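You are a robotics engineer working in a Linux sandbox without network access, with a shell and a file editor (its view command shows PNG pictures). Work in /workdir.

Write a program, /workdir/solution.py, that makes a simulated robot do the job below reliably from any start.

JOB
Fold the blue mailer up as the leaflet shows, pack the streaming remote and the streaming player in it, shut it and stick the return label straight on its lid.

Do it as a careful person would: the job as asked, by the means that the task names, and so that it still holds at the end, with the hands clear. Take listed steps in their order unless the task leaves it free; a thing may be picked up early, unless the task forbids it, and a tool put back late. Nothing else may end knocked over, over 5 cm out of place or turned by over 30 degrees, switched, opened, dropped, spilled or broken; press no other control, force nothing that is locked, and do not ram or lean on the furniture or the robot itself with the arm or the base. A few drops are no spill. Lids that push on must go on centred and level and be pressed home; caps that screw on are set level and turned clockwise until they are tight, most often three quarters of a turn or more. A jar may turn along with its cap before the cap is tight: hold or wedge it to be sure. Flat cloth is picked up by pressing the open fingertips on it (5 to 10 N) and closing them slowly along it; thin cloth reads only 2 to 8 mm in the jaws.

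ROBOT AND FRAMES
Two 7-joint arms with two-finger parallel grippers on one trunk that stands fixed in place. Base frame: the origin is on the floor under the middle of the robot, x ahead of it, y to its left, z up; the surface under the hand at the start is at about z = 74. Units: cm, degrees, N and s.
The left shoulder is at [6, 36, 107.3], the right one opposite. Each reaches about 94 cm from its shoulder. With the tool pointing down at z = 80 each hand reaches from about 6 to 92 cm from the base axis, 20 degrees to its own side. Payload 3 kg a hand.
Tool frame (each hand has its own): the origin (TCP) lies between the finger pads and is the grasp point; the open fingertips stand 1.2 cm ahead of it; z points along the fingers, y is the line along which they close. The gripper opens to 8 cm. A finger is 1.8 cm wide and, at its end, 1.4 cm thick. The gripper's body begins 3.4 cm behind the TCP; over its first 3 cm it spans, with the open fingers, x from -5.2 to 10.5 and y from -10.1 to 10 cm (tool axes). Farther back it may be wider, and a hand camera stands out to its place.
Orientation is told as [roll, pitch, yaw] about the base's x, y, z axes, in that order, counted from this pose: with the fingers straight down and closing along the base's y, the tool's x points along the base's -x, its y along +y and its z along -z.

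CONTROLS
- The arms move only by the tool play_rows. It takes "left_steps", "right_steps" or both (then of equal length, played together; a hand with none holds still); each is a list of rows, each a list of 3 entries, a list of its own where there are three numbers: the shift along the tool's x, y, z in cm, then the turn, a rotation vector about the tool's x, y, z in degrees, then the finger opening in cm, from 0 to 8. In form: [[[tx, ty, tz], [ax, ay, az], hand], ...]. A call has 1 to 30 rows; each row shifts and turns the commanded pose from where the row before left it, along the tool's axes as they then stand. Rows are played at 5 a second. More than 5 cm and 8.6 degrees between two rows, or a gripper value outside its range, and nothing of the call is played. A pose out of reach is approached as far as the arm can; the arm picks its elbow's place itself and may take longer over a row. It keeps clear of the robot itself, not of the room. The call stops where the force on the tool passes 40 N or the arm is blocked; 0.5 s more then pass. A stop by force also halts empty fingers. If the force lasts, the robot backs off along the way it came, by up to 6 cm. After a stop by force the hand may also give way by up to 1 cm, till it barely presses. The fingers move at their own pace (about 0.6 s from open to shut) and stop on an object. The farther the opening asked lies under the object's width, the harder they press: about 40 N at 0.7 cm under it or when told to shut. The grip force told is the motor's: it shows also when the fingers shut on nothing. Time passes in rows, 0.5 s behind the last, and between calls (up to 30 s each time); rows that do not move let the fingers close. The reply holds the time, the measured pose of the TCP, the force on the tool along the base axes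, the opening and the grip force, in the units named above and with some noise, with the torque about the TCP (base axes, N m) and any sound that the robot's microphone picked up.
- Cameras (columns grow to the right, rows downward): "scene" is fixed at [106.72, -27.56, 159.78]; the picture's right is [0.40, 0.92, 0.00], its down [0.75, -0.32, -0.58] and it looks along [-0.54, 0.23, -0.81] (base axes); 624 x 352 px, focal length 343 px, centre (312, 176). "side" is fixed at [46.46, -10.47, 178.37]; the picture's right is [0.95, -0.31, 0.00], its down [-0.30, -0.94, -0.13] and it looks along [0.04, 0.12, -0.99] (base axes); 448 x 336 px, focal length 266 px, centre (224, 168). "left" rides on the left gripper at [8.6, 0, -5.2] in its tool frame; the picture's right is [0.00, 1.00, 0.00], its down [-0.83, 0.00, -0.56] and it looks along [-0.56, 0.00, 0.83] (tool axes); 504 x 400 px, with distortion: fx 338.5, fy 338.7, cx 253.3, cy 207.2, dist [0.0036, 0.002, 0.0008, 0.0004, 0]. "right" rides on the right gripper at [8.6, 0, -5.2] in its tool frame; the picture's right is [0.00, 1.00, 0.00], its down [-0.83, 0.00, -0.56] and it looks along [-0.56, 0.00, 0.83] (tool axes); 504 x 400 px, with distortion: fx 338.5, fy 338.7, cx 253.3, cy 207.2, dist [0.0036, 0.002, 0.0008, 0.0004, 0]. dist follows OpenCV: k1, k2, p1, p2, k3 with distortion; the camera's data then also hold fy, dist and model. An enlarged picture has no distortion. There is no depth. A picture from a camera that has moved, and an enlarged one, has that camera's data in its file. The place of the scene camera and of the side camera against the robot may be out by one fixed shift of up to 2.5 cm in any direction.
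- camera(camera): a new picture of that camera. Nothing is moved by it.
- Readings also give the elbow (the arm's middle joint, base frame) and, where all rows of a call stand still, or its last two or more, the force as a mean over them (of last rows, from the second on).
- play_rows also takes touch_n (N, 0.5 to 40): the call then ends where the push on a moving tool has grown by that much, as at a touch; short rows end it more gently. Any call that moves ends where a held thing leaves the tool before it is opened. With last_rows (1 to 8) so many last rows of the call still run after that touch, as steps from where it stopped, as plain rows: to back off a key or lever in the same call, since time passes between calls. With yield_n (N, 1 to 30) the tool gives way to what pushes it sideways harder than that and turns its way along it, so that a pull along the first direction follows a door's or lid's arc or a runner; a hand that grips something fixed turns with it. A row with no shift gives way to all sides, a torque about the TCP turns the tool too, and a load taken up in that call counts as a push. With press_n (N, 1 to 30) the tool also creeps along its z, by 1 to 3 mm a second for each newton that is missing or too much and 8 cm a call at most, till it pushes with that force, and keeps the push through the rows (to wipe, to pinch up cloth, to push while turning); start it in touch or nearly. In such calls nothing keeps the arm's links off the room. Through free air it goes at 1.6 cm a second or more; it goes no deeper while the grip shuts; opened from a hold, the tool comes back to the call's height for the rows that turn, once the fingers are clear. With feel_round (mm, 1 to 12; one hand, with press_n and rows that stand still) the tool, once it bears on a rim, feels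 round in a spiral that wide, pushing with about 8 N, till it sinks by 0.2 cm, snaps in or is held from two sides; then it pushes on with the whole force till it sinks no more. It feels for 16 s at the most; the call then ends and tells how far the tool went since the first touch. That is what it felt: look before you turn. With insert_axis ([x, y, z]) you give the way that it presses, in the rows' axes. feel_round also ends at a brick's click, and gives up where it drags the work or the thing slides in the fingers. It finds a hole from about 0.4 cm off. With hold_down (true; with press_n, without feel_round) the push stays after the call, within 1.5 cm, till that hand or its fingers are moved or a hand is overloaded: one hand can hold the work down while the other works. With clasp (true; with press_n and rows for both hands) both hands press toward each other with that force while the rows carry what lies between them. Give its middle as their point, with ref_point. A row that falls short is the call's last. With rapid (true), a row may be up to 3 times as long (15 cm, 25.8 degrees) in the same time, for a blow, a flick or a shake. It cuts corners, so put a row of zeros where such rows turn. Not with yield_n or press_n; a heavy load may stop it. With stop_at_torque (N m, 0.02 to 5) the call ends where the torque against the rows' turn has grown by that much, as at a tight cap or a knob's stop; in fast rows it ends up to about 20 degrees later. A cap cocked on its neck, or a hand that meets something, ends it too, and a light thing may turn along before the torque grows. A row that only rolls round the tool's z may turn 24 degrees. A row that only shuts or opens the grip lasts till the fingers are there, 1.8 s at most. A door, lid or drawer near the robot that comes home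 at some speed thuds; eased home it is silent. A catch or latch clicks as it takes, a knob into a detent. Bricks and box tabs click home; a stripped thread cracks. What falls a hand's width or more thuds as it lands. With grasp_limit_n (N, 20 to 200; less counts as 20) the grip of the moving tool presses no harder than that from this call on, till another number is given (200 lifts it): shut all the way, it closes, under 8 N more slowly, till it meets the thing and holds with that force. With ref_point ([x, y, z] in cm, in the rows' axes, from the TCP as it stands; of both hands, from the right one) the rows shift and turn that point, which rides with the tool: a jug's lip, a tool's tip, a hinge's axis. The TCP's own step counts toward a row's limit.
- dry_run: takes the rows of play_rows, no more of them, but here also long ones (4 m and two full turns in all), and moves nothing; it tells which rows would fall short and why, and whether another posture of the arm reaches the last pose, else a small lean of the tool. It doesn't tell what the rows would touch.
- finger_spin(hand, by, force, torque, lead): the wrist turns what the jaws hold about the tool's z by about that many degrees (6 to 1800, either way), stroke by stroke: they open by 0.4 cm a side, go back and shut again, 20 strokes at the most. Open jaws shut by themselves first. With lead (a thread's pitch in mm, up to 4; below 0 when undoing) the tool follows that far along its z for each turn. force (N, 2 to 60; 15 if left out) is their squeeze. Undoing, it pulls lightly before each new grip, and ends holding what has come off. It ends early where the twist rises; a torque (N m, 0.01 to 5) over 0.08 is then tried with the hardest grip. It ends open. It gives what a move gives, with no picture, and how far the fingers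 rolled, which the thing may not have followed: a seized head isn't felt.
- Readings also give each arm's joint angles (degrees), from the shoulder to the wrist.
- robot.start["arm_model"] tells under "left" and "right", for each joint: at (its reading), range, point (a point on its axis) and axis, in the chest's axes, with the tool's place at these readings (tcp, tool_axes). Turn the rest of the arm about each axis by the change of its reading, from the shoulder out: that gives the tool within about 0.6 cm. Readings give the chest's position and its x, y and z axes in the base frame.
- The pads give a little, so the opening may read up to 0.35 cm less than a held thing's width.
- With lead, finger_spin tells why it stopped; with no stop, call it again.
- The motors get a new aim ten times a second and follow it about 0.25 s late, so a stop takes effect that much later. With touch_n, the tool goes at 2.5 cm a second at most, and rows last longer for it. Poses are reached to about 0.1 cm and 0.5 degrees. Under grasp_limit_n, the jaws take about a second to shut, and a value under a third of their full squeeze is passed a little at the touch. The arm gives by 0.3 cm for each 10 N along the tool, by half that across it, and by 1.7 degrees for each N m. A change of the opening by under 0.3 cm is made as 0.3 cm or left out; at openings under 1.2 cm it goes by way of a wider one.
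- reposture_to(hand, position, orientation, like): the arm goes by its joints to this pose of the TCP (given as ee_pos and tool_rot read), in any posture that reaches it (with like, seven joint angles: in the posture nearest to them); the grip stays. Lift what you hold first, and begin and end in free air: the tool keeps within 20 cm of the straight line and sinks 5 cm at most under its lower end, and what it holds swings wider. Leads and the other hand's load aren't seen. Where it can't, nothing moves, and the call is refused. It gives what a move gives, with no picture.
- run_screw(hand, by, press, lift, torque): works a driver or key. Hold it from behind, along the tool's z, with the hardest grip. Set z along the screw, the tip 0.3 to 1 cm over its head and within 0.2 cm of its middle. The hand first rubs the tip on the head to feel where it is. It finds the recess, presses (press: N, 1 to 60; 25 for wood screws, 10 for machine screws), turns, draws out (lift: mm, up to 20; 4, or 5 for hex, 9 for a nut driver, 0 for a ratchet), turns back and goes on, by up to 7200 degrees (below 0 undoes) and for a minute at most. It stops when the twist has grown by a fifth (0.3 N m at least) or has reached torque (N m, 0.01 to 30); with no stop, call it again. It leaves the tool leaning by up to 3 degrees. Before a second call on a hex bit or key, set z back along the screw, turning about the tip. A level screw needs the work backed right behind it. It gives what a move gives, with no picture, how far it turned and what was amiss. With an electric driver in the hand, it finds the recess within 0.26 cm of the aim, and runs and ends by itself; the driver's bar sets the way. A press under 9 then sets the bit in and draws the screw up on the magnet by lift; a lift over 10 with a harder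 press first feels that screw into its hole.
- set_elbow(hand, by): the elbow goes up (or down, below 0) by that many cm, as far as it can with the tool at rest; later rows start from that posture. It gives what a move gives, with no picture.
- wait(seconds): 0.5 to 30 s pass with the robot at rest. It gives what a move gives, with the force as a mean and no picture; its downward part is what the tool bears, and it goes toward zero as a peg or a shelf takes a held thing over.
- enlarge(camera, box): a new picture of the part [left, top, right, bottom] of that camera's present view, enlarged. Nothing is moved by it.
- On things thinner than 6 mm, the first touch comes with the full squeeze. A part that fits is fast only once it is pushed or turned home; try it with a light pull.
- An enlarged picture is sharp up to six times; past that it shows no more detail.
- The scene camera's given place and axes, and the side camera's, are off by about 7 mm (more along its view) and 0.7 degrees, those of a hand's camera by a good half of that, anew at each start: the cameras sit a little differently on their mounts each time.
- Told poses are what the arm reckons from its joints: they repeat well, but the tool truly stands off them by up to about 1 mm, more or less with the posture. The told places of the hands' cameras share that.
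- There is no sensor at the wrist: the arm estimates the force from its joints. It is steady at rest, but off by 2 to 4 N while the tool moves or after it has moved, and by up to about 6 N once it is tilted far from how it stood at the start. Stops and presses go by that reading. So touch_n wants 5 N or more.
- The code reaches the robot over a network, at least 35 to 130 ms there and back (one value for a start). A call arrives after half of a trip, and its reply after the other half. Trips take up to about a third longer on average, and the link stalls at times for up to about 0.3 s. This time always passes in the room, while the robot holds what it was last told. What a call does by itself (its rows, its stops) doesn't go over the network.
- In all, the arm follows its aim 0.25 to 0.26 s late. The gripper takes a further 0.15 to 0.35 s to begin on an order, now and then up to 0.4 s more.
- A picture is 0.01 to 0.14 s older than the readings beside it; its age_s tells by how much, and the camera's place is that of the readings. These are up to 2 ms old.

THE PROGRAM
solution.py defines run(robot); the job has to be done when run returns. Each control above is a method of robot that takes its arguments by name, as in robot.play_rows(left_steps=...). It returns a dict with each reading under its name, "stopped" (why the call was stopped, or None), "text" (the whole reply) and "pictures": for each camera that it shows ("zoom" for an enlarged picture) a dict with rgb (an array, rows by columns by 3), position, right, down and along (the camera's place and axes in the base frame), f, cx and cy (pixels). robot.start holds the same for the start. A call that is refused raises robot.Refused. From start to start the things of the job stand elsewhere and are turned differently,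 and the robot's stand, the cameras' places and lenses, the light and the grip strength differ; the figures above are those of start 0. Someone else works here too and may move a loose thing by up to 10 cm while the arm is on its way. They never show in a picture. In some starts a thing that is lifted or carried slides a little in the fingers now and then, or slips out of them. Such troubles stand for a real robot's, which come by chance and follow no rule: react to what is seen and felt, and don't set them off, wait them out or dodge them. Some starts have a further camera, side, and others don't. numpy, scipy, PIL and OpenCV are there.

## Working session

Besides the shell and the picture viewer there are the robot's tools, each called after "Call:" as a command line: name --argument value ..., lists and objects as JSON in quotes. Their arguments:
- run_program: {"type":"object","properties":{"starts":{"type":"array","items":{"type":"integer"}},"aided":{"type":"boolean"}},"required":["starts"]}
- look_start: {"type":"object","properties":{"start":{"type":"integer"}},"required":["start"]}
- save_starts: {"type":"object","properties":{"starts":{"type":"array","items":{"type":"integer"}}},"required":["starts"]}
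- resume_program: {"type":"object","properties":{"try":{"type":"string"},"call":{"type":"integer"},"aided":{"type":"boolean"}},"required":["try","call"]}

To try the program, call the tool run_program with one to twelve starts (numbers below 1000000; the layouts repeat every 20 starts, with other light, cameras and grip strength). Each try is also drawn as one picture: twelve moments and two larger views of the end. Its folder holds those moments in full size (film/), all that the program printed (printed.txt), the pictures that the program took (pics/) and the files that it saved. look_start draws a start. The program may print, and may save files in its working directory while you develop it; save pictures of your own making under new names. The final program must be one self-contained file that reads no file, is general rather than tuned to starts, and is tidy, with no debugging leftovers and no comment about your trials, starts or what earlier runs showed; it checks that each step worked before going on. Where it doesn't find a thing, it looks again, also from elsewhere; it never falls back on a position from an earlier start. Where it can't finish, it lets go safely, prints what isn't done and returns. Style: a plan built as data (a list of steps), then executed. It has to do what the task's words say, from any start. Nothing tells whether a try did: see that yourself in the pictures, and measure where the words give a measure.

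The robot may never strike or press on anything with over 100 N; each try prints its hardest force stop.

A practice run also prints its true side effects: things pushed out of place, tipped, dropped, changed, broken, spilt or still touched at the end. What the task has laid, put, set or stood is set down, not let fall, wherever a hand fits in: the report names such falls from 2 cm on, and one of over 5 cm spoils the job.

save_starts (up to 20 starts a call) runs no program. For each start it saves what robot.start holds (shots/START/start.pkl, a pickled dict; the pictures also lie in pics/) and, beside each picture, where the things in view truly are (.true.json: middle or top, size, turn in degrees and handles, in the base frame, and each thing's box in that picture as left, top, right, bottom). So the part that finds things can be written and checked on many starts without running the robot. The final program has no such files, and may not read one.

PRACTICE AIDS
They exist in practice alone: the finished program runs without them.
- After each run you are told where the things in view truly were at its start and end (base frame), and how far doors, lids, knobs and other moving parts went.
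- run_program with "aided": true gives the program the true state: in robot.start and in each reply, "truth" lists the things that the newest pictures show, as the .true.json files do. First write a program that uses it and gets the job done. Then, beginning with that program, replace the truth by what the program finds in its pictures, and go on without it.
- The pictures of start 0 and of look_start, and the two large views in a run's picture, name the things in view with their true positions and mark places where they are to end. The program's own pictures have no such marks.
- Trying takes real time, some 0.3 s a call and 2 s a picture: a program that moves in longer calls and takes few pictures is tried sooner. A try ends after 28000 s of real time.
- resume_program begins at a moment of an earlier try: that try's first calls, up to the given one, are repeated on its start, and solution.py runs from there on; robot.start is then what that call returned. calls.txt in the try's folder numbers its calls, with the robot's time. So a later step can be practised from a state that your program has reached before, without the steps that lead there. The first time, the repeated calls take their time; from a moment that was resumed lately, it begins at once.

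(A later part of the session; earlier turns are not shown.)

```bash
cd /workdir && cat src/b_eyes.py src/c_things.py
```

```text
# ---------------------------------------------------------------- seeing

LENS, LENS_AXIS = vec(8.6, 0, -6.4), vec(-0.56, 0, 0.83)       # a hand's camera, from between its fingertips
HAND_BALLS = [(0, y, -7.5, 4.3) for y in (-7.5, -4, 0, 4, 7.5)] + [(8.8, 0, -7.5, 3), (5, 0, -9.5, 2.2), (0, 0, -13, 7.5), (0, 0, -20, 7.5)]


def arm_balls(reply, h, fingers_only):
    """Balls (x, y, z, radius) that cover an arm."""
    tip, R, opening = reading(reply, h)
    balls = [(0, s * (opening / 2 + y), z, r) for s in (1, -1) for y, z, r in ((0.7, -0.8, 1.5), (1, -2.2, 1.7), (1.2, -3.8, 2))]
    balls = [(*(tip + R @ b[:3]), b[3]) for b in balls + ([] if fingers_only else HAND_BALLS)]
    if not fingers_only:
        elbow, wrist = np.array(reply[h + '_elbow']), tip - 22 * R[:, 2]
        joints = (wrist, elbow, vec(6, 36 * SIDE[h], 107), vec(6, 36 * SIDE[h], TABLE))
        balls += [(*p, 11.5) for a, b in zip(joints, joints[1:]) for p in np.linspace(a, b, 8)]
    return np.array(balls)


class View:
    """A picture, its camera, and which part of it no arm can be hiding."""

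    def __init__(self, name, picture, reply, mount):
        self.name, self.mount = name, mount
        self.place = np.array(picture['position'])
        self.axes = np.array([picture[k] for k in ('right', 'down', 'along')])
        self.f, self.centre = vec(picture['f'], picture.get('fy', picture['f'])), vec(picture['cx'], picture['cy']) - 0.5
        rgb = np.ascontiguousarray(picture['rgb'])
        if 'dist' in picture:
            K = np.array([[self.f[0], 0, self.centre[0]], [0, self.f[1], self.centre[1]], [0, 0, 1]])
            rgb = cv2.undistort(rgb, K, np.array(picture['dist'], float))
        rgb = cv2.GaussianBlur(rgb.astype(np.float32), (0, 0), 0.8)
        r, g, b = np.moveaxis(rgb, -1, 0)
        warm = np.clip(r - b, 0, None) * (r > g) * (g > b)
        self.rgb = rgb / np.median(rgb[warm >= 0.7 * np.percentile(warm, 95)], axis=0)       # the table's wood becomes (1, 1, 1)
        self.free = np.zeros(rgb.shape[:2], np.uint8)
        self.free[3:-3, 3:-3] = 1
        for h in HANDS:
            balls = arm_balls(reply, h, h == name)
            for (x, y), depth, r in zip(self.project(balls[:, :3]), self.local(balls[:, :3])[:, 2], balls[:, 3]):
                if depth > r:
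                    slant = np.hypot(1, np.linalg.norm((vec(x, y) - self.centre) / self.f))
                    cv2.circle(self.free, (int(x), int(y)), int(self.f[0] * r * min(slant, 1.5) / depth), 0, -1)

    def camera(self):
        """The camera's place and axes, corrected for how it sits on its mount."""
        error = self.mount[self.name]
        return self.place + error[:3] @ self.axes, cv2.Rodrigues(np.radians(error[3:]))[0] @ self.axes

    def local(self, points):
        place, axes = self.camera()
        return (points - place) @ axes.T

    def project(self, points):
        p = self.local(points)
        return self.centre + self.f * p[..., :2] / np.maximum(p[..., 2:], 1.0)

    def sample(self, image, pixels):
        pixels = pixels.astype(np.float32)
        return cv2.remap(image, pixels[..., 0], pixels[..., 1], cv2.INTER_LINEAR)

    def scale(self, point):
        """Pixels to a centimetre at that point."""
        return self.f[0] / np.linalg.norm(point - self.place)


def cover(shape, outlines, zoom=1.0):
    """A mask of the polygons, which are given in pixels."""
    mask = np.zeros(shape, np.uint8)
    for outline in outlines:
        cv2.fillPoly(mask, [np.rint(outline * (16 * zoom)).astype(np.int32)], 1, shift=4)
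    return mask


class Fit:
    """Matches a shape to pictures. The shape turns a state and an eye's place into polygons."""

    def __init__(self, shape, views, mask, signal):
        self.shape, self.views = shape, views
        self.signals = [signal(v.rgb) for v in views]
        self.masks = [mask(v.rgb) for v in views]

    def outlines(self, view, state):
        faces = self.shape(state, view.place)
        return np.split(view.project(np.vstack(faces)), np.cumsum([len(f) for f in faces])[:-1])

    def scorer(self, state):
        """A function of the state: the area (cm², summed over the views) that the shape covers rightly, less what it covers wrongly."""
        middle, votes = vec(state['x'], state['y'], TABLE), []
        for view, mask in zip(self.views, self.masks):
            zoom = min(1.0, 3.5 / view.scale(middle))
            vote = cv2.warpAffine(np.where(mask, 1.0, -1.0).astype(np.float32) * view.free, np.diag([zoom, zoom, 1])[:2],
                                  tuple(int(n * zoom) for n in mask.shape[::-1]))
            votes.append((view, zoom, vote / (zoom * view.scale(middle)) ** 2))
        return lambda s: sum(float(np.vdot(vote, cover(vote.shape, self.outlines(view, s), zoom))) for view, zoom, vote in votes)

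    def search(self, state, spread, rounds=(1.0, 1.0, 0.5, 0.25, 0.12)):
        """Rough fit: try each value in turn over its spread, in ever finer steps."""
        score, guess = self.scorer(state), state

        def worth(s):
            return score(s) - sum(((s[k] - guess[k]) / spread[k]) ** 2 for k in spread)

        best = worth(state)
        for fine in rounds:
            for key, width in spread.items():
                for trial in [{**state, key: state[key] + d * width * fine / 4} for d in (-4, -3, -2, -1, 1, 2, 3, 4)]:
                    value = worth(trial)
                    if value > best:
                        best, state = value, trial
        return state

    def edges(self, k, state, reach):
        """Points along the silhouette (as weights on the corners), their normals, and where the picture has its edge."""
        view, outlines = self.views[k], self.outlines(self.views[k], state)
        scale, first, rows = view.scale(vec(state['x'], state['y'], TABLE)), 0, []
        for outline in outlines:
            side = np.roll(outline, -1, 0) - outline
            outward = np.sign(np.sum(outline[:, 0] * side[:, 1] - outline[:, 1] * side[:, 0]))
            for i, length in enumerate(np.linalg.norm(side, axis=1)):
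                n = int(min(length / (0.5 * scale), 60))
                rows += [(first + i, first + (i + 1) % len(side), (j + 0.5) / n, *(outward * vec(side[i, 1], -side[i, 0]) / length)) for j in range(n)]
            first += len(side)
        rows, corners = np.array(rows).reshape(-1, 5), np.vstack(outlines)
        a, b, f, normal = rows[:, 0].astype(int), rows[:, 1].astype(int), rows[:, 2:3], rows[:, 3:]
        points = corners[a] * (1 - f) + corners[b] * f
        offsets = np.arange(-int(reach * scale) - 3, int(reach * scale) + 4)
        lines = points[:, None] + normal[:, None] * offsets[:, None]
        covered = view.sample(cover(view.free.shape, outlines), lines)
        keep = ~covered[:, offsets >= 2].any(1) & view.sample(view.free, lines).all(1)
        profile = view.sample(self.signals[k], lines)
        drop = profile[:, :-2] - profile[:, 2:]
        peak = np.argmax(drop[:, 1:-1] * (1 - 0.4 * np.abs(offsets[2:-2]) / offsets[-1]), axis=1) + 1
        left, mid, right = (drop[np.arange(len(peak)), peak + d] for d in (-1, 0, 1))
        keep &= (mid > 0.06) & (mid >= left) & (mid >= right)
        found = offsets[peak + 1] + 0.5 * (left - right) / np.minimum(left - 2 * mid + right, -1e-5)
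        return [x[keep] for x in (a, b, f, normal / scale, points + normal * found[:, None])]

    def refine(self, state, spread, mounts=(), reaches=(0.8, 0.8, 0.5, 0.5, 0.3, 0.3)):
        """Fine fit on the edges; the mounts of the named cameras are fitted along. Also returns how many edge points agree."""
        keys, mount = list(spread), self.views[0].mount
        sigma = np.concatenate([[spread[k] for k in keys]] + [[0.5 if c in HANDS else 2.0] * 3 + [0.7] * 3 for c in mounts])
        prior = np.concatenate([[state[k] for k in keys], np.zeros(6 * len(mounts))])
        x = np.concatenate([prior[:len(keys)]] + [mount[c] for c in mounts])

        def unpack(x):
            mount.update(zip(mounts, x[len(keys):].reshape(-1, 6)))
            return {**state, **dict(zip(keys, x))}

        def misses(x):
            s, out = unpack(x), []
            for view, (a, b, f, normal, target) in zip(self.views, edges):
                corners = view.project(np.vstack(self.shape(s, view.place)))
                out.append(np.sum((corners[a] * (1 - f) + corners[b] * f - target) * normal, axis=1))
            return np.concatenate(out)

        for reach in reaches:
            edges = [self.edges(k, unpack(x), reach) for k in range(len(self.views))]
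            miss = misses(x)
            J = np.array([misses(x + step) - miss for step in np.eye(len(x)) * 0.01]).T * 100
            move = np.zeros(len(x))
            for _ in range(5):
                weight = 1 / (1 + ((miss + J @ move) / (reach / 3)) ** 2) ** 2 / 0.2 ** 2
                move = -np.linalg.solve(J.T * weight @ J + np.diag(sigma ** -2.0), J.T @ (weight * miss) + (x - prior) / sigma ** 2)
            x = x + move
        return unpack(x), int(np.sum(np.abs(misses(x)) < 0.15))


# ---------------------------------------------------------------- the things

def both_sides(*half):
    return list(half) + [(u, -v) for u, v in half[::-1]]


FRONT, BACK, SIDE_FOLD = -5.41, 5.39, 9.33
EAR = [(5.7, 9), (11.1, 9), (10.95, 11.65), (9.5, 14.03), (5.7, 14.03)]
# Each panel: its parent, a point on its crease, the way it lies from there, and its outline in the flat blank.
PANELS = {
    'front': (None, (FRONT, 0), (-1, 0), both_sides((FRONT, 9), (-11.31, 9), (-11.31, 1.15), (-10.35, 0.7))),
    'back': (None, (BACK, 0), (1, 0), both_sides((BACK, 9), (11.3, 9))),
    'lid': ('back', (11.3, 0), (1, 0), both_sides((11.3, 8.3), (21.77, 8.3))),
    'tuck': ('lid', (21.77, 0), (1, 0), both_sides((21.77, 7.8), (25.1, 7.8), (26.55, 7.2), (27.16, 5.8))),
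}
for _s in (1, -1):
    for _name, _parent, _v, _outline in (
            ('outer', None, SIDE_FOLD, [(-5.6, SIDE_FOLD), (5.6, SIDE_FOLD), (5.6, 15.24), (-5.6, 15.24)]),
            ('top', ('outer', _s), 15.24, [(-5.15, 15.24), (5.15, 15.24), (5.15, 15.9), (-5.15, 15.9)]),
            ('inner', ('top', _s), 15.9, [(-5.15, 15.9), (5.15, 15.9), (4.85, 21.7), (-4.85, 21.7)]),
            ('front ear', 'front', 9, [(-u, v) for u, v in EAR]),
            ('back ear', 'back', 9, EAR),
            ('wing', 'lid', 8.2, [(11.6, 8.2), (12.35, 10.4), (14.05, 12), (16.3, 13.25), (19.45, 13.25), (21.27, 8.2)])):
        PANELS[_name, _s] = _parent, (0, _v * _s), (0, _s), [(u, v * _s) for u, v in _outline]
CARD = {name: np.array([(u, v, 0) for u, v in panel[3]]) for name, panel in PANELS.items()}
CARD[None] = np.array([(u, v, 0) for u, v in both_sides((FRONT, SIDE_FOLD), (BACK, SIDE_FOLD))])


def turn_about(axis, deg):
    return cv2.Rodrigues(np.asarray(axis, float) * np.radians(deg))[0]


def panel_frames(state):
    """For each panel, the turn and the shift that take it from the flat blank to its place."""
    frames = {None: (turn_about(Z, state['yaw']), vec(state['x'], state['y'], TABLE + 0.15))}
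    for name, (parent, crease, (du, dv), _) in PANELS.items():
        (R, t), fold, crease = frames[parent], turn_about((dv, -du, 0), state[name]), vec(*crease, 0)
        frames[name] = R @ fold, t + R @ (crease - fold @ crease)
    return frames


def mailer_faces(state, eye):
    """The faces of the card that are turned toward the eye."""
    return [CARD[name] @ R.T + t + 0.15 * np.sign((eye - t) @ R[:, 2]) * R[:, 2] for name, (R, t) in panel_frames(state).items()]


def is_blue(rgb):
    r, g, b = np.moveaxis(rgb, -1, 0)
    return (b > 2.3 * r + 0.05) & (b > 1.55 * g)


def is_white(rgb):
    r, g, b = np.moveaxis(rgb, -1, 0)
    return (b > 1.2 * r) & (r > 0.5)


def is_wood(rgb):
    r, g, b = np.moveaxis(rgb, -1, 0)
    return (np.abs(b / (r + 0.01) - 0.95) < 0.2) & (np.abs(g / (r + 0.01) - 0.98) < 0.1) & (r > 0.3)


# How a thing shows: which pixels may belong to it, and a signal that drops at its outline.
BLUE = is_blue, lambda rgb: rgb[..., 2] - 1.4 * rgb[..., 0]
WHITE = is_white, lambda rgb: 2 * (rgb[..., 2] - rgb[..., 0])
BLACK = lambda rgb: (rgb[..., 0] < 0.4) & ~is_blue(rgb), lambda rgb: -rgb[..., 0]
PAPER = is_white, lambda rgb: rgb[..., 2]


class Slab:
    """A flat, square-cornered thing; its x runs along its length."""

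    def __init__(self, name, length, width, height, colour):
        self.name, self.length, self.width, self.height, self.colour = name, length, width, height, colour

    def corners(self, margin=0.0):
        return np.array([(1, 1, 0), (-1, 1, 0), (-1, -1, 0), (1, -1, 0)]) * (self.length / 2 + margin, self.width / 2 + margin, 0)

    def faces(self, state, eye):
        foot = Frame((state['x'], state['y'], state['z']), state['yaw']).point(self.corners())
        top = foot + self.height * Z
        return [top] + [np.array([foot[k - 1], foot[k], top[k], top[k - 1]]) for k in range(4) if self.height]


REMOTE = Slab('the remote', 13.2, 3.6, 1.6, BLACK)
PLAYER = Slab('the player', 8.8, 5.2, 1.7, WHITE)
LABEL = Slab('the label', 8.5, 6.0, 0.0, PAPER)
FEEDER = Slab('the feeder', 15.4, 12.0, 7.5, BLACK)      # with the label's free end; its middle lies 2.9 cm beyond the label's

PITCH = 0.25
GRID = np.stack(np.meshgrid(np.arange(15, 100, PITCH), np.arange(-70, 70, PITCH), indexing='ij'), -1)


def from_above(views, mask, z):
    """On the grid at height z: the share of the views that show the mask's colour there, and where any view sees."""
    points, hits, looks = np.dstack([GRID, np.full(GRID.shape[:2], z)]), 0.0, 0.0
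    for view in views:
        pixels = view.project(points)
        seen = view.sample(view.free, pixels) * (view.local(points)[..., 2] > 1)
        hits, looks = hits + seen * view.sample(mask(view.rgb).astype(np.float32), pixels), looks + seen
    return (hits / np.maximum(looks, 1)).astype(np.float32), looks > 0


def find_blank(views):
    """The rough state of the flat blank, or None."""
    share, _ = from_above(views, is_blue, TABLE + 0.3)
    n, patch, stats, _ = cv2.connectedComponentsWithStats((share > 0.4).astype(np.uint8))
    if n < 2 or stats[1:, 4].max() * PITCH ** 2 < 500:
        return None
    x, y = GRID[patch == 1 + stats[1:, 4].argmax()].mean(0)
    fit = Fit(mailer_faces, views, *BLUE)
    trials = [{**dict.fromkeys(PANELS, 0.0), 'x': x - 5.6 * cs(a)[0], 'y': y - 5.6 * cs(a)[1], 'yaw': float(a)} for a in range(-180, 180, 6)]
    return fit.search(max(trials, key=fit.scorer(trials[0])), {'x': 4, 'y': 4, 'yaw': 10})


def find_slab(views, slab, z, where):
    """The place of a thing that rests at height z, with its middle where the grid `where` is true; or None."""
    share, seen = from_above(views, slab.colour[0], z + 0.7 * slab.height)
    share = np.where(seen, cv2.morphologyEx(share, cv2.MORPH_CLOSE, np.ones((5, 5), np.uint8)), 0.5).astype(np.float32)
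    best, half = (0.45, None), int((slab.length / 2 + 3) / PITCH)
    for yaw in range(-90, 90, 6):
        inner, gap, outer = (cover((2 * half + 1,) * 2, [(slab.corners(m) @ rot(Z, yaw).T)[:, 1::-1] / PITCH + half]) for m in (-0.2, 0.6, 1.8))
        match = cv2.filter2D(share, -1, inner / inner.sum() - (outer - gap) / (outer - gap).sum()) * where
        if match.max() > best[0]:
            x, y = GRID.reshape(-1, 2)[match.argmax()]
            best = match.max(), {'x': x, 'y': y, 'z': z, 'yaw': float(yaw)}
    if best[1] is None:
        return None
    state, _ = Fit(slab.faces, views, *slab.colour).refine(best[1], {'x': 1, 'y': 1, 'yaw': 8}, reaches=(0.5, 0.4, 0.3, 0.3))
    return Frame((state['x'], state['y'], z), state['yaw']), best[0]


def find_edge(views, y):
    """The x of the table's near edge, around this y."""
    red, seen = from_above(views, lambda rgb: np.minimum(rgb[..., 0], 0.8), TABLE)
    near = np.abs(GRID[0, :, 1] - y) < 30
    rise = ((red[2:] - red[:-2]) * (seen[2:] & seen[:-2]))[:, near].mean(1) * (GRID[1:-1, 0, 0] < 60)
    k = rise.argmax()
    return float(np.average(GRID[k:k + 3, 0, 0], weights=np.maximum(rise[k - 1:k + 2], 0)))
```

```bash
cd /workdir && cat src/d_steps.py
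```

```text
FINGER = 0.9        # half a finger's width
PAD = 1.8           # length of a finger's pad
FRONT, BACK, SIDE_FOLD = -5.41, 5.39, 9.33
HIGH, UPRIGHT = (6.0, 3.8, 29), (3.1, 3.8, 0)      # holds on the front wall: along, height, lean
CORNER = vec(-2.6, 6.6, 6.35), ori(-50, 30, 140), 6.0       # a fingertip each on the front and the side wall
SIDE_TOP = vec(-3.4, 8.9, 6.6), rot(Y, -15) @ ori(-90, 30, 90), 0.0
ASIDE = vec(-3.9, 8.7, 6.85), ori(-90, 45, 90), 0.0          # on the side wall, clear of the closing lid


def through(*knots, pitch):
    """Rows of numbers that run through the knots, in steps of at most `pitch` in each column."""
    rows = [np.array(knots[0], float)]
    for a, b in zip(knots, knots[1:]):
        n = int(np.max(np.abs(np.subtract(b, a)) / pitch)) + 1
        rows += list(np.linspace(a, b, n + 1)[1:])
    return rows


class Flap:
    """A flap seen from its hinge: x runs along the hinge, y out along the flat flap."""

    def __init__(self, frame, length, opening, lead=1, flip=False):
        self.frame, self.length, self.opening, self.lead, self.flip = frame, length, opening, lead, flip

    def corner(self, finger, out, z, yaw=0.0, roll=0.0, lean=0.0, up=0.0):
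        """The pose with one finger's inward corner (or a point `up` its side) at (out, z)."""
        w = finger * self.lead * (self.opening / 2 + 1.3)
        R = rot(X, -lean) @ rot(Z, -self.lead * yaw) @ rot(Y, -self.lead * roll) @ ori(-90)
        tip = vec(w * cs(yaw)[0], out, z) - R @ vec(-FINGER, w, -up)
        return self.frame.pose(tip, R @ rot(Z, 180 * self.flip), self.opening)

    def edge(self, angle, lean, up, off=0.0):
        """The pose with the flap's edge, at `angle`, lying `up` the side of the fingers."""
        c, s = cs(angle)
        return self.corner(0, self.length * c + off, 0.15 + self.length * s, lean=lean, up=up)

    def arc(self, *knots, pitch=4.0):
        """Poses that push the flap's outer face; each knot is (angle, radius, lean, yaw)."""
        path = []
        for angle, radius, lean, yaw in through(*knots, pitch=(pitch, 1, 5, 6)):
            c, s = cs(angle)
            path.append(self.corner(0, radius * c + 0.15 * s, 0.15 + radius * s - 0.15 * c, yaw, 0, lean))
        return path


class Job:
    def __init__(self, robot):
        self.robot, self.arms = robot, Arms(robot)
        self.clear = TABLE + 13

    def park(self, h):
        self.arms.park(h, self.clear + 2)

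    def hold_down(self, h, tip, R, opening, force=14.0):
        """Press the card on the table at `tip` (box frame) and keep pressing."""
        arms = self.arms
        low = np.abs(R[2, 0]) * FINGER + np.abs(R[2, 1]) * (opening / 2 + 1.4)
        pose = self.box.pose(vec(*tip, 0.4 + low), R, opening)
        arms.travel(h, shifted(pose, 1.2 * Z), self.clear)
        arms.move(h, pose, step=0.15, rest=1)
        arms.move(h, pose, rest=8, press_n=force, hold_down=True)

    def let_up(self, h, by=4.0):
        self.arms.resync(h)
        self.arms.settle(h, shifted(self.arms.pose[h], by * Z), step=1.0)

    def on_side(self, s, tip, R, opening):
        """A pose given for the box's left side, mirrored if s is -1."""
        mirror = np.diag([1.0, s, 1.0])
        return self.box.pose(mirror @ tip, mirror @ R @ mirror, opening)

    def astride_front(self, s, angle, opening=0.0, twist=0.0):
        """The hand at the end s of the front wall, with the wall standing at `angle`."""
        fold = rot(Y, angle - 90)
        along, height, outward = self.grasp
        return self.on_side(s, vec(FRONT, along, 0.15) + height * fold @ Z, fold @ rot(Z, twist) @ ori(-90, outward, 90), opening)

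    def pinch_front(self, s, grasp=HIGH):
        """Take the front wall by its faces."""
        arms, h = self.arms, HAND[s]
        self.grasp = grasp
        self.held = float(np.clip(self.angle['front'], 73, 89))
        pose = self.astride_front(s, self.held, 5.0)
        arms.travel(h, shifted(pose, -(8.3 - grasp[1]) * pose[1][:, 2]), self.clear)
        low = shifted(pose, grasp[1] * (cs(min(self.angle['front'], self.held))[1] - cs(self.held)[1]) * Z)
        arms.settle(h, low, step=1.0)
        arms.move(h, [low[:2] + (g,) for g in (4, 3, 2, 1.2)])
        arms.grip(h, 0.0)
        arms.move(h, [shifted(pose, 0.4 * Z, 0.0)] * 3 + [pose[:2] + (0.0,)], step=0.2, rest=1); self.st('shut')
        if not 0.1 < arms.width(h) < 0.6 and not self.fake:
            raise Trouble('the front wall is not between the fingers')
        self.holder = s

    def hand_over(self):
        """The free hand takes the front wall before the other lets go of it."""
        arms, s = self.arms, -self.holder
        h, pose = HAND[s], self.astride_front(s, self.held, 4.0)
        arms.travel(h, shifted(pose, -8 * pose[1][:, 2]), self.clear)
        arms.settle(h, pose, step=1.0)
        arms.move(h, [pose[:2] + (g,) for g in (3, 2, 1.2)])
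        arms.grip(h, 0.0); self.st('both'); self.truth('both')
        self.unpinch()
        self.holder = s

    def astride_tuck(self, s, back, lid, tuck, opening=0.0):
        """The hand on the tuck flap's edge, with the three creases below it at these angles."""
        along, height, outward = self.grasp
        u, z = vec(BACK, 0.15) + vec(5.91, 10.47, height) @ np.transpose(cs(np.cumsum([back, lid, tuck])))
        return self.on_side(s, vec(u, along, z), rot(Y, 90 - back - lid - tuck) @ ori(-90, outward, 90), opening)

    def pinch_tuck(self, s, grasp=(5.4, 3.0, 25)):
        arms, h = self.arms, HAND[s]
        self.chain, self.grasp = (self.angle['back'], self.angle['lid'], 0.0), grasp
        pose = self.astride_tuck(s, *self.chain, 8.0)
        arms.travel(h, shifted(pose, -(7 - grasp[1]) * pose[1][:, 2]), self.clear)
        arms.settle(h, pose, step=1.0)
        arms.move(h, [pose[:2] + (g,) for g in (7, 6, 5, 4, 3, 2, 1.2)])
        arms.grip(h, 0.0)
        if not 0.1 < arms.width(h) < 0.6 and not self.fake:
            raise Trouble('the tuck flap is not between the fingers')
        self.holder = s

    def bend_lid(self, *chain, n=12):
        """The holding hand's poses that bring the three creases to these angles."""
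        rows, self.chain = np.linspace(self.chain, chain, n + 1)[1:], chain
        return [self.astride_tuck(self.holder, *r) for r in rows]

    def crease_front(self):
        arms = self.arms
        flap = Flap(self.box.sub((FRONT, -4, 0), 90), 5.8, 0.0)
        push = flap.arc((35, 5, 0, 0), (186, 5, 0, 0), pitch=3)
        arms.travel('right', push[0], self.clear)
        arms.play({'right': push}, rest=2); self.st('creased'); self.truth('creased')
        arms.move('right', push[-4:8:-2])

    def lean_front(self, angle):
        rows = through((self.held,), (angle,), pitch=4)
        self.arms.move(HAND[self.holder], [self.astride_front(self.holder, a) for a, in rows], rest=1)
        self.held = angle

    def slide(self, *goals):
        """Draw the pinched box over the table through these places."""
        path = []
        for row in through(*[(*f.o, f.yaw) for f in (self.box, *goals)], pitch=(0.7, 0.7, 1, 2.5))[1:]:
            self.box = Frame(row[:3], row[3])
            path.append(self.astride_front(self.holder, self.held))
        self.arms.move(HAND[self.holder], path, rest=1)

    def unpinch(self):
        arms, h = self.arms, HAND[self.holder]
        arms.move(h, [arms.pose[h][:2] + (g,) for g in (1, 2, 3, 4, 5)], rest=2)
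        arms.settle(h, shifted(arms.pose[h], -5 * arms.pose[h][1][:, 2]), step=1.5)
        self.holder = None

    def drag(self, *goals):
        """Draw the flat blank over the table with a fingertip on each outer wall."""
        arms = self.arms

        def poses(box, z):
            return {h: (box.point((0, 12.3 * SIDE[h], z)), ori(-90 * SIDE[h]), 0.0) for h in HANDS}

        for h in HANDS:
            arms.travel(h, poses(self.box, 1.5)[h], self.clear)
        arms.both(poses(self.box, 0.0), step=0.2, rest=2); self.st('pressed')
        frames = [self.box, *goals]
        rows = through(*[(*f.o, f.yaw) for f in frames], pitch=(0.45, 0.45, 1, 1.5))[1:]
        arms.both({h: [poses(Frame(r[:3], r[3]), 0.0)[h] for r in rows] for h in HANDS}, rest=1); self.st('dragged')
        arms.both(poses(goals[-1], 3.0), step=0.5)
        self.box = goals[-1]

    # ------------------------------------------------------------ folding

    def raise_front(self):
        """One finger holds the floor while the other, beyond the table's edge, rolls the wall up."""
        arms, h, inner = self.arms, 'left', 2.0

        def pose(lean, opening, z=-0.4, back=0.0):
            heel = 1.4 * (lean > 0)
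            place = (FRONT + inner + heel - back, 3.2, z)
            return self.box.pose(*at(place, ori(-90, lean, 0), opening, (0, opening / 2 + heel, 0)))

        def bearing(angle):
            """The pose with the upper corner of the outer pad on the wall, 5 cm from its crease."""
            leans = np.arange(-17, 30.1, 0.5)
            (c, s), (cos, sin), heel = cs(leans), cs(angle), 1.4 * (leans > 0)
            u, z = inner + heel + PAD * s, PAD * c
            span = (u * sin + z * cos + 0.15) / np.maximum(c * sin - s * cos, 1e-3)
            k = np.argmin(np.abs((z + span * s) * sin - (u - span * c) * cos - 5.0))
            return pose(leans[k], float(np.clip(span[k] - heel[k], 1.4, 8)))

        arms.travel(h, pose(-17, 8, 6, 1.6), self.clear)
        arms.move(h, [pose(-17, 8, 0.9, 1.6), pose(-17, 8, 0.7)], step=0.8)
        arms.move(h, pose(-17, 8), step=0.2, rest=1); self.st('down')
        arms.move(h, pose(-17, 7.2), rest=3); self.st('closed')
        arms.move(h, [bearing(a) for a in range(4, 61, 3)], rest=1); self.st('58'); self.truth('58')
        arms.move(h, [bearing(a) for a in range(61, 92, 3)], rest=1); self.st('91'); self.truth('91')
        arms.move(h, [bearing(a) for a in range(94, 119, 3)], rest=2); self.st('118'); self.truth('118')
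        arms.move(h, [pose(*r) for r in through((30, 1.6, -0.4), (28, 5, -0.1), (18, 8, 0.5), pitch=(2, .5, 1))], rest=2); self.st('open')
        arms.settle(h, pose(18, 8, 7), step=1.0)

    def raise_back(self):
        """Tip the blank over the table's edge so that the lid rises, get under it and bend it up."""
        arms, h = self.arms, 'left'
        press = self.box.pose(vec(0.5, 4, -0.05), ori(-90), 6.0)
        arms.travel(h, shifted(press, 1.5 * Z), self.clear)
        arms.move(h, press, step=0.2, rest=1); self.st('pressed')
        way = vec(self.edge + 0.5 - self.box.o[0], 0, 0)
        level = shifted(press, way * 1.1)
        arms.move(h, level, step=0.4, rest=1); self.st('drawn'); self.see('drawn')
        edge = vec(self.edge, 0, TABLE)
        tipped = [(edge + rot(Y, -a) @ (level[0] - edge), rot(Y, -a) @ level[1], 6.0) for a in range(13)]
        arms.move(h, tipped, rest=1); self.st('tipped'); self.truth('tipped')
        flap = Flap(self.box.sub((BACK, -4, 0), -90), 21.66, 0.0, lead=-1, flip=True)
        arms.travel('right', flap.edge(7, 18, 1.5, 2.0), self.clear)
        arms.move('right', flap.edge(7, 18, 1.5), step=0.5); self.st('under')
        arms.move('right', flap.edge(14, 20, 2.2), step=0.5)
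        arms.move(h, tipped[::-1], rest=1); self.st('level'); self.truth('level')
        lift = [flap.edge(b, 20 + (b - 14) * 0.25, 2.2, -0.3) for b in np.arange(14, 53, 2)]
        arms.move('right', lift); self.st(52); self.truth(52)
        arms.move('right', lift[::-2] + [flap.edge(12, 18, 2.2, 2.0)]); self.truth('down')
        self.park('right')
        way = vec(max(self.edge + 2, 41) - self.box.o[0], 0, 0)
        arms.move(h, shifted(level, way * 1.1), step=0.4, rest=1); self.st('drawn'); self.see('drawn')
        self.let_up(h, 7)

    def crease_back(self):
        arms = self.arms
        self.hold_down('left', (0, 17.5), ori(-90, 20, 90), 7.0, 20); self.see('held')
        flap = Flap(self.box.sub((BACK, 0, 0), -90), 21.66, 0.0, lead=-1, flip=True)
        arms.travel('right', flap.edge(7, 16, 1.5, 2.0), self.clear)
        arms.move('right', flap.edge(7, 16, 1.5), step=0.5)
        arms.move('right', [flap.edge(b, 16 + (b - 8) * 0.22, 2.2, -0.3) for b in np.arange(10, 63, 2.5)]); self.st(62); self.truth(62)
        arms.move('right', flap.arc((64, 19.3, 28, 0), (100, 18.6, 30, 0), pitch=2.5)); self.st(100); self.truth(100)
        arms.move('right', flap.arc((100, 18.6, 30, 0), (112, 13, 30, 0), (130, 13, 15, 0), pitch=2.5)); self.st(130); self.truth(130)
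        arms.move('right', flap.arc((130, 13, 15, 0), (149, 13, 15, 0), pitch=2.5)); self.st(149); self.truth(149)
        arms.move('right', flap.arc((149, 13, 15, 0), (130, 13, 15, 0), (112, 13, 30, 0), (95, 19, 30, 0), (66, 19.5, 28, 0), (62, 25, 15, 0)))
        self.clear = TABLE + 26
        self.let_up('left')

    def fold_back_ear(self, s):
        """Turn the ear in with the rear pad, passing under the lid's wing."""
        wall = rot(Y, 90 - self.angle['back'])

        def pose(angle, radius, yaw, lean, opening, z, tilt):
            c, n = cs(angle)
            edge = -FINGER * np.clip((angle - 90) / 30, 0, 1)
            place = vec(BACK, 9, 0.15) + wall @ vec(0.15 * c - radius * n, radius * c + 0.15 * n, z)
            return self.on_side(s, *at(place, rot(X, -tilt) @ ori(yaw - 90, lean, yaw + 90), opening, (edge, opening / 2, 0)))

        arms, h = self.arms, HAND[s]
        knots = ((-22, 4.4, 0, 25, 8, 1.4, 0), (0, 3.9, 0, 25, 8, 1.2, 0), (25, 4, 32, 20, 8, 1.2, 0), (50, 4, 60, 9, 6.5, 1.3, 0),
                 (75, 4, 78, 7, 3.5, 1.8, 10), (100, 4, 85, 7, 2, 2.3, 22), (122, 3.9, 88, 7, 1.8, 2.5, 26), (170, 3.9, 90, 7, 1.8, 2.5, 26))
        start = pose(*knots[0])
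        arms.travel(h, shifted(start, self.box.M @ vec(0, 3.5 * s, 5)), self.clear)
        arms.move(h, [shifted(start, self.box.M @ vec(0, 2 * s, 0)), start], step=1.0); self.st('at')
        arms.move(h, [pose(*r) for r in through(*knots, pitch=(5, 1, 6, 5, 1, 1, 4))]); self.st(knots[-1][0]); self.truth()
        arms.move(h, [pose(*r) for r in through(knots[-1], knots[-2], (85, 4, 85, 7, 3, 3, 20), (80, 4, 85, 7, 3, 7.5, 15), pitch=(8, 1, 6, 5, 1, 1, 4))])

    def fold_front_ear(self, s):
        """Turn the ear in with the shut fingers."""
        wall = rot(Y, self.held - 90)

        def pose(angle, z):
            c, n = cs(angle)
            off = 0.15 + 1.4 * abs(c) + FINGER * abs(n)
            place = vec(FRONT, 9, 0.15) + wall @ vec(3.5 * n - off * c, 3.5 * c + off * n, z)
            return self.on_side(s, place, ori(-90, 12, 90), 0.0)

        arms, h = self.arms, HAND[s]
        arms.travel(h, pose(-75, 8), self.clear)
        arms.move(h, pose(-75, 2.2), step=1.0)
        arms.move(h, [pose(*r) for r in through((-75, 2.2), (145, 2.2), pitch=(5, 1))]); self.truth()
        arms.move(h, [pose(*r) for r in through((145, 2.2), (70, 2.2), (50, 4), (50, 8), pitch=(8, 1))])

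    def raise_side(self, s):
        """Roll the box so that the side flap leaves the table, get a pad under it and stand it up."""
        arms, h, holder = self.arms, HAND[s], HAND[-s]
        level, pivot = arms.pose[holder], self.box.point((0, -SIDE_FOLD * s, 0))
        turns = [rot(self.box.M[:, 0], s * a) for a in np.linspace(0, 7, 8)]
        rolled = [(pivot + R @ (level[0] - pivot), R @ level[1], 0.0) for R in turns]

        def pose(angle, radius, lean, opening):
            c, n = cs(angle)
            place = vec(-0.3, SIDE_FOLD + radius * c + 0.15 * n, 0.15 + radius * n - 0.15 * c)
            return self.on_side(s, *at(place, ori(0, lean, 90), opening, (0, opening / 2, -PAD)))

        arms.move(holder, rolled, rest=1); self.st('rolled'); self.truth('rolled')
        start = pose(15, 11.6, 38, 8)
        out = self.box.M @ vec(0, 2.5 * s, 0)
        arms.travel(h, shifted(start, out + 3 * Z), self.clear)
        arms.move(h, [shifted(start, out - 0.4 * Z), shifted(start, -0.4 * Z), pose(19, 11.3, 38, 8)], step=0.5); self.st('under')
        arms.move(holder, rolled[::-1], rest=1); self.st('level'); self.truth('level')
        knots = (19, 11.3, 38, 8), (45, 10.3, 32, 6), (70, 10, 20, 3.5), (96, 10, 10, 2.5)
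        arms.move(h, [pose(*r) for r in through(*knots, pitch=(3, 1, 5, 1))]); self.truth()
        arms.move(h, [pose(*r) for r in through(knots[3], knots[2], (40, 11, 25, 7), (40, 17, 25, 7), pitch=(5, 1.5, 5, 1))])

    def roll_side(self, s, erect):
        """Stand the side flap up again and roll its inner wall over the ears."""
        arms, h = self.arms, HAND[s]

        def pose(outer, inner, radius, lean):
            (a, b), (c, n), (cos, sin) = cs(outer), cs(outer + inner), cs(lean)
            half = cs(outer + inner / 2)
            top = vec(SIDE_FOLD + 5.91 * a + 0.66 * half[0], 0.15 + 5.91 * b + 0.66 * half[1])
            v, z = top + radius * vec(c, n) + (0.15 + 1.4 * max(0, n * cos + c * sin)) * vec(n, -c)
            opening = 5.2 if inner < 85 else min(5.2, (SIDE_FOLD + 0.15 - v) / cos)
            return self.on_side(s, *at((-1.6, v, z), rot(Y, -8) @ ori(0, lean, 90), opening, (0, -opening / 2, 0)))

        def sweep(*knots):
            return [pose(*r) for r in through(*knots, pitch=(3, 4, 1, 3))]

        start = pose(28, 0, 5.5, 28)
        arms.travel(h, shifted(start, self.box.M @ vec(0, 2 * s, 5)), self.clear)
        arms.move(h, sweep((28, 0, 5.5, 28), (60, 0, 4.2, 28), (90, 10, 3.8, 28)), rest=2); self.st('up'); self.truth()
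        arms.move(h, sweep((90, 10, 3.8, 28), (90, 70, 3.6, 28)), rest=2); self.st(70); self.truth()
        over = {h: sweep((90, 70, 3.6, 28), (90, 100, 3.6, 25))}
        if erect:
            over[HAND[-s]] = self.bend_lid(93, 16, 7, n=len(over[h]))
        arms.both(over, step=0.6, rest=2); self.st(100); self.truth()
        arms.move(h, sweep((90, 100, 3.6, 25), (90, 135, 3.6, 15)), rest=2); self.st(135); self.truth()

    def latch_side(self, s):
        """Squeeze the double wall and rock the hand, which walks the tabs over the floor into their slots."""
        arms, h = self.arms, HAND[s]

        def pose(z, gap, lean, opening=None):
            tip, R, _ = at((-1.6, SIDE_FOLD + 0.15, z), rot(Y, -8) @ ori(0, lean, 90), gap, (0, gap / 2, 0))
            return self.on_side(s, tip, R, gap if opening is None else opening)

        arms.move(h, [pose(3.4, 4, 6), pose(1.9, 4, 0), pose(1.9, 3.4, 0), pose(1.9, 2.8, 0), pose(1.9, 2.2, 0)], step=0.4)
        for lean in (0, 6, 12, 16, 8) + (0, 6, 13, 6) * 8:
            width = min(arms.width(h), 2.4)
            arms.move(h, pose(1.9, max(width - 0.35, 0.95), lean, max(width - 0.8, 0)), turn=2, rest=2); self.st(lean)
            if lean == 0 and arms.width(h) < 1.03:
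                return
        if not self.fake:
            raise Trouble('the tabs have not clicked home')

    def leave_side(self, s):
        arms, h = self.arms, HAND[s]
        arms.grip(h, 3.5)
        arms.settle(h, shifted(arms.pose[h], -6 * arms.pose[h][1][:, 2]), step=1.0)

    def hold_rim(self, s, hold, force=25.0):
        """Press the box on the table by the tops of its walls."""
        arms, h = self.arms, HAND[s]
        pose = self.on_side(s, *hold)
        arms.travel(h, shifted(pose, 1.5 * Z), self.clear)
        arms.move(h, pose, step=0.15, rest=1)
        arms.move(h, pose, rest=10, press_n=force, hold_down=True, insert_axis=(-Z @ pose[1]).tolist()); self.st('rim')

    def fold_wing(self, s):
        """Turn the lid's wing in with the shut fingers, pushing near the lid's hinge."""
        lid = rot(Y, -self.angle['lid'])

        def pose(angle, radius, yaw, off=0.0):
            (c, n), R = cs(angle), rot(Z, yaw) @ ori(-90, 55, 90)
            normal = vec(c, n, 0)
            off += 0.15 + np.abs(normal @ R[:, :2]) @ (FINGER, 1.4)
            return self.on_side(s, vec(BACK, 8.2, 6.06) + lid @ (vec(-n, c, 0) * radius + off * normal + 4.5 * Z), lid @ R, 0.0)

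        arms, h = self.arms, HAND[s]
        knots = (0, 3.4, 0), (60, 3.9, 10), (100, 3.9, 15), (140, 3.7, 25), (185, 3.5, 30)
        arms.travel(h, pose(0, 7.5, 0, 1.0), self.clear)
        arms.move(h, [pose(0, 3.4, 0, 1.0)], step=1.0); self.st('at')
        for a, b in zip(knots, knots[1:]):
            arms.move(h, [pose(*r) for r in through(a, b, pitch=(4, 1, 5))]); self.st(b[0]); self.truth()
        arms.move(h, [pose(*r) for r in through((185, 3.5, 30, 0), (100, 3.9, 15, 0), (70, 3.9, 10, 0.5), (70, 3.9, 10, 4), pitch=(8, 1, 5, 1))])

    def crease_tuck(self, s):
        """Fold the tuck flap in while the same grip bends the lid back, out of the way."""
        arms, h = self.arms, HAND[s]
        self.pinch_tuck(s, (3.0, 1.0, 0)); self.st('pinched'); self.truth()
        for chain in ((88, -15, 30), (88, -40, 60), (88, -70, 90), (88, -100, 117)):
            arms.move(h, self.bend_lid(*chain), rest=1); self.st(chain); self.truth()
        self.zoom(c=(8,0,5))
        arms.move(h, self.bend_lid(88, -60, 62), rest=1); self.st('back'); self.truth()
        self.unpinch()

    # ------------------------------------------------------------ packing

    def draw_near(self, place, top):
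        """Draw a thing into the free room beside the box with a fingertip on its top."""
        arms, h = self.arms, 'left'
        pose = place.o + (top - 0.2) * Z, ori(55), 0.0
        arms.travel(h, shifted(pose, 1.5 * Z), self.clear)
        arms.move(h, pose, step=0.2, rest=1); self.st('on top')
        arms.move(h, shifted(pose, (-3, -4.5, 0)), step=0.5, rest=1); self.st('drawn')
        self.let_up(h)

    def pick(self, place, width, low):
        """Take a thing across its width; `place` has its x along the thing's length."""
        arms, h = self.arms, 'left'
        pose = place.o + low * Z, ori(wrap(place.yaw, -90, 180)), min(width + 2.6, 8)
        arms.travel(h, shifted(pose, 3 * Z), self.clear)
        arms.settle(h, pose, step=0.8)
        arms.move(h, [pose[:2] + (width + g,) for g in (2, 1.4, 0.8, 0.4)])
        arms.grip(h, width - 1.2); self.st('gripped')
        arms.move(h, shifted(arms.pose[h], 1.0 * Z), step=0.4, rest=1); self.st('lifted')

    def put(self, width, z):
        arms, h = self.arms, 'left'

        def pose(u, z, opening=width - 1.2):
            return self.box.pose(vec(u, 0.8, z), ori(-90), opening)

        arms.travel(h, pose(-2.5, 8.2), TABLE + 8.2); self.st('over')
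        arms.move(h, [pose(0, 8), pose(0, z + 1)], step=0.6); self.st('in'); self.truth()
        arms.play({h: pose(0, z)}, step=0.2, rest=1); self.st('down'); self.truth()
        arms.move(h, [pose(0, z, width + g) for g in (0, 0.6)], rest=3); self.truth('let go')
        arms.settle(h, [pose(0, 7.5, width + 0.6), pose(-2.5, 9, width + 0.6)], step=0.8)

    def on_lid(self, lid, below, tuck=None):
        """A point on the lid's outer face, `below` its front crease, or as far down the tuck flap."""
        def along(angle, length, off):
            c, n = cs(angle)
            return vec(off * c - length * n, 0, length * c + off * n)

        return vec(BACK, 0, 6.06) + along(lid, 10.47, 0) + (along(lid, -below, 0.15) if tuck is None else along(lid + tuck, below, 0.15))

    def bring_over(self):
        """Push the lid down from behind with the side of the fingers, which sets its crease."""
        arms, h = self.arms, 'left'

        def pose(lid):
            place, up = (self.on_lid(lid, 1.6), 0) if lid > 0 else (self.on_lid(lid, 0), 1.6)
            return self.box.pose(*at(place + 2 * Y, ori(0, np.interp(lid, (-35, 0), (10, 0)), 0), 4.0, (FINGER, 0, -up)))

        start = shifted(pose(self.angle['lid']), self.box.M @ vec(2, 0, 0))
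        arms.travel(h, shifted(start, 7 * Z), self.clear)
        arms.move(h, start, step=1.0); self.st('behind')
        arms.move(h, [pose(*r) for r in through((self.angle['lid'],), (0,), (38,), pitch=3)], rest=1); self.st(38); self.truth()
        arms.move(h, [pose(a) for a in range(34, -24, -4)])
        self.let_up(h, 7)

    def tuck_in(self):
        """Turn the tuck flap in between the fingers, lead it behind the front wall and press the lid home."""
        arms, h = self.arms, 'left'

        def pose(lid, below, pitch, opening):
            return self.box.pose(*at(self.on_lid(lid, below) + Y, rot(Y, -pitch) @ ori(-90), opening, (0, opening / 2, 0)))

        def astride(lid, below, tuck):
            u, _, z = self.on_lid(lid, below) - self.on_lid(lid, 3.8, tuck)
            return pose(lid, below, np.degrees(np.arctan2(z, u)), np.hypot(u, z))

        def sweep(shape, *knots):
            return [shape(*r) for r in through(*knots, pitch=(2, 0.3, 3, 0.5)[:len(knots[0])])]

        arms.travel(h, shifted(pose(-20, 1.5, -18, 8), 7 * Z), self.clear)
        arms.move(h, sweep(pose, (-20, 1.5, -18, 8), (-5, 2.3, -18, 8), (38, 2.3, -20, 8), (38, 2.6, -28, 7.4), (38, 4.4, -32, 7.6)), step=0.8, rest=1); self.st('on'); self.truth()
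        knots = (38, 4.4, 50), (38, 4.8, 70), (38, 6, 95), (38, 6, 121)
        for a, b in zip(knots, knots[1:]):
            arms.move(h, sweep(astride, a, b), rest=1); self.st(b); self.truth()
        arms.resync('right')
        arms.move('right', shifted(arms.pose['right'], self.box.M @ vec(-1, -8, 4)), step=1.5); self.truth('alone')
        self.park('right')
        knots = (38, 6, 121), (60, 6, 123), (70, 6, 123)
        for a, b in zip(knots, knots[1:]):
            arms.move(h, sweep(astride, a, b), rest=1); self.st(b); self.truth()
        self.zoom()
        arms.move(h, sweep(pose, (70, 6, 19, 5.3), (70, 6, 10, 7), (73, 6, -8, 8)), rest=1); self.st('opened'); self.truth()
        self.let_up(h, 6); self.truth('left')
        arms.travel(h, self.box.pose(vec(-3.5, 0, 11), ori(), 6.0), TABLE + 12)
        arms.move(h, self.box.pose(vec(-3.5, 0, 5.9), ori(), 6.0), step=0.3, rest=2); self.st('home'); self.truth()
        self.let_up(h, 6); self.truth('left')

    # ------------------------------------------------------------ label

    def take_label(self, label):
        """Lift the label's free end with one pad, pinch it and peel it off the feeder."""
        arms, h = self.arms, 'right'
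        s = self.flip = 1 if label.yaw > np.degrees(np.arctan2(label.o[1] + 36, label.o[0] - 24)) else -1

        def pose(x, z, opening):
            return label.pose(*at((x, 0, z), ori(-90 * s, 45, 180), opening, (0, -s * opening / 2, 0)))

        arms.swing(h, pose(-5.5, 6, 4), (0, 15, 0, 145, 140 * s, 30, -55 * s)); self.st('swung')
        arms.move(h, [pose(-5.5, -1.7, 4), pose(-2.7, -1.7, 4)], step=0.8, rest=1); self.st('under'); self.pic('right')
        arms.move(h, [pose(-2.7, -0.4, 2.6), pose(-2.7, 1.0, 1.2)], step=0.3, rest=2); self.st('lifted'); self.pic('right')
        arms.grip(h, 0.0); self.st('pinched'); self.pic('right')
        arms.move(h, pose(-0.7, 5, 0), step=0.3, rest=1); self.st('peeled'); self.pic('right')
        arms.move(h, pose(-1.5, 9, 0), step=0.6, rest=1); self.st('up'); self.pic('right')

    def lay_label(self):
        """Set the label's far end on the lid and roll the rest down behind it."""
        arms, h, s = self.arms, 'right', self.flip

        def pose(u, z, opening=0.0, lean=45):
            return self.box.pose(*at((u + 0.15, -2, 6.1 + z), ori(-90 * s, lean, 180), opening, (0, -s * opening / 2, 0)))

        arms.swing(h, pose(-0.4, 11), (20, 10, 10, 140, -110, 35, 60 if s < 0 else -120)); self.st('swung'); self.lab()
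        arms.move(h, pose(-0.4, 5.2), step=0.5, rest=1); self.st('touch'); self.pic('right'); self.lab()
        arms.move(h, pose(-1.4, 3.6), step=0.2, rest=1); self.st('mid'); self.pic('right'); self.lab()
        arms.move(h, [pose(-2.1, 2.2), pose(-2.35, 1.3)], step=0.2, rest=1); self.st('down'); self.pic('right'); self.lab()
        arms.move(h, [pose(-2.35, 1.3, g) for g in (0.6, 1.2, 1.8)], rest=3); self.st('open'); self.pic('right'); self.lab()
        arms.move(h, pose(-3.6, 1.3, 1.8), step=0.2, rest=1); self.st('back'); self.pic('right'); self.lab()
        arms.move(h, pose(-6, 1.3, 1.8), step=0.2, rest=1); self.st('out'); self.pic('right'); self.lab()
```

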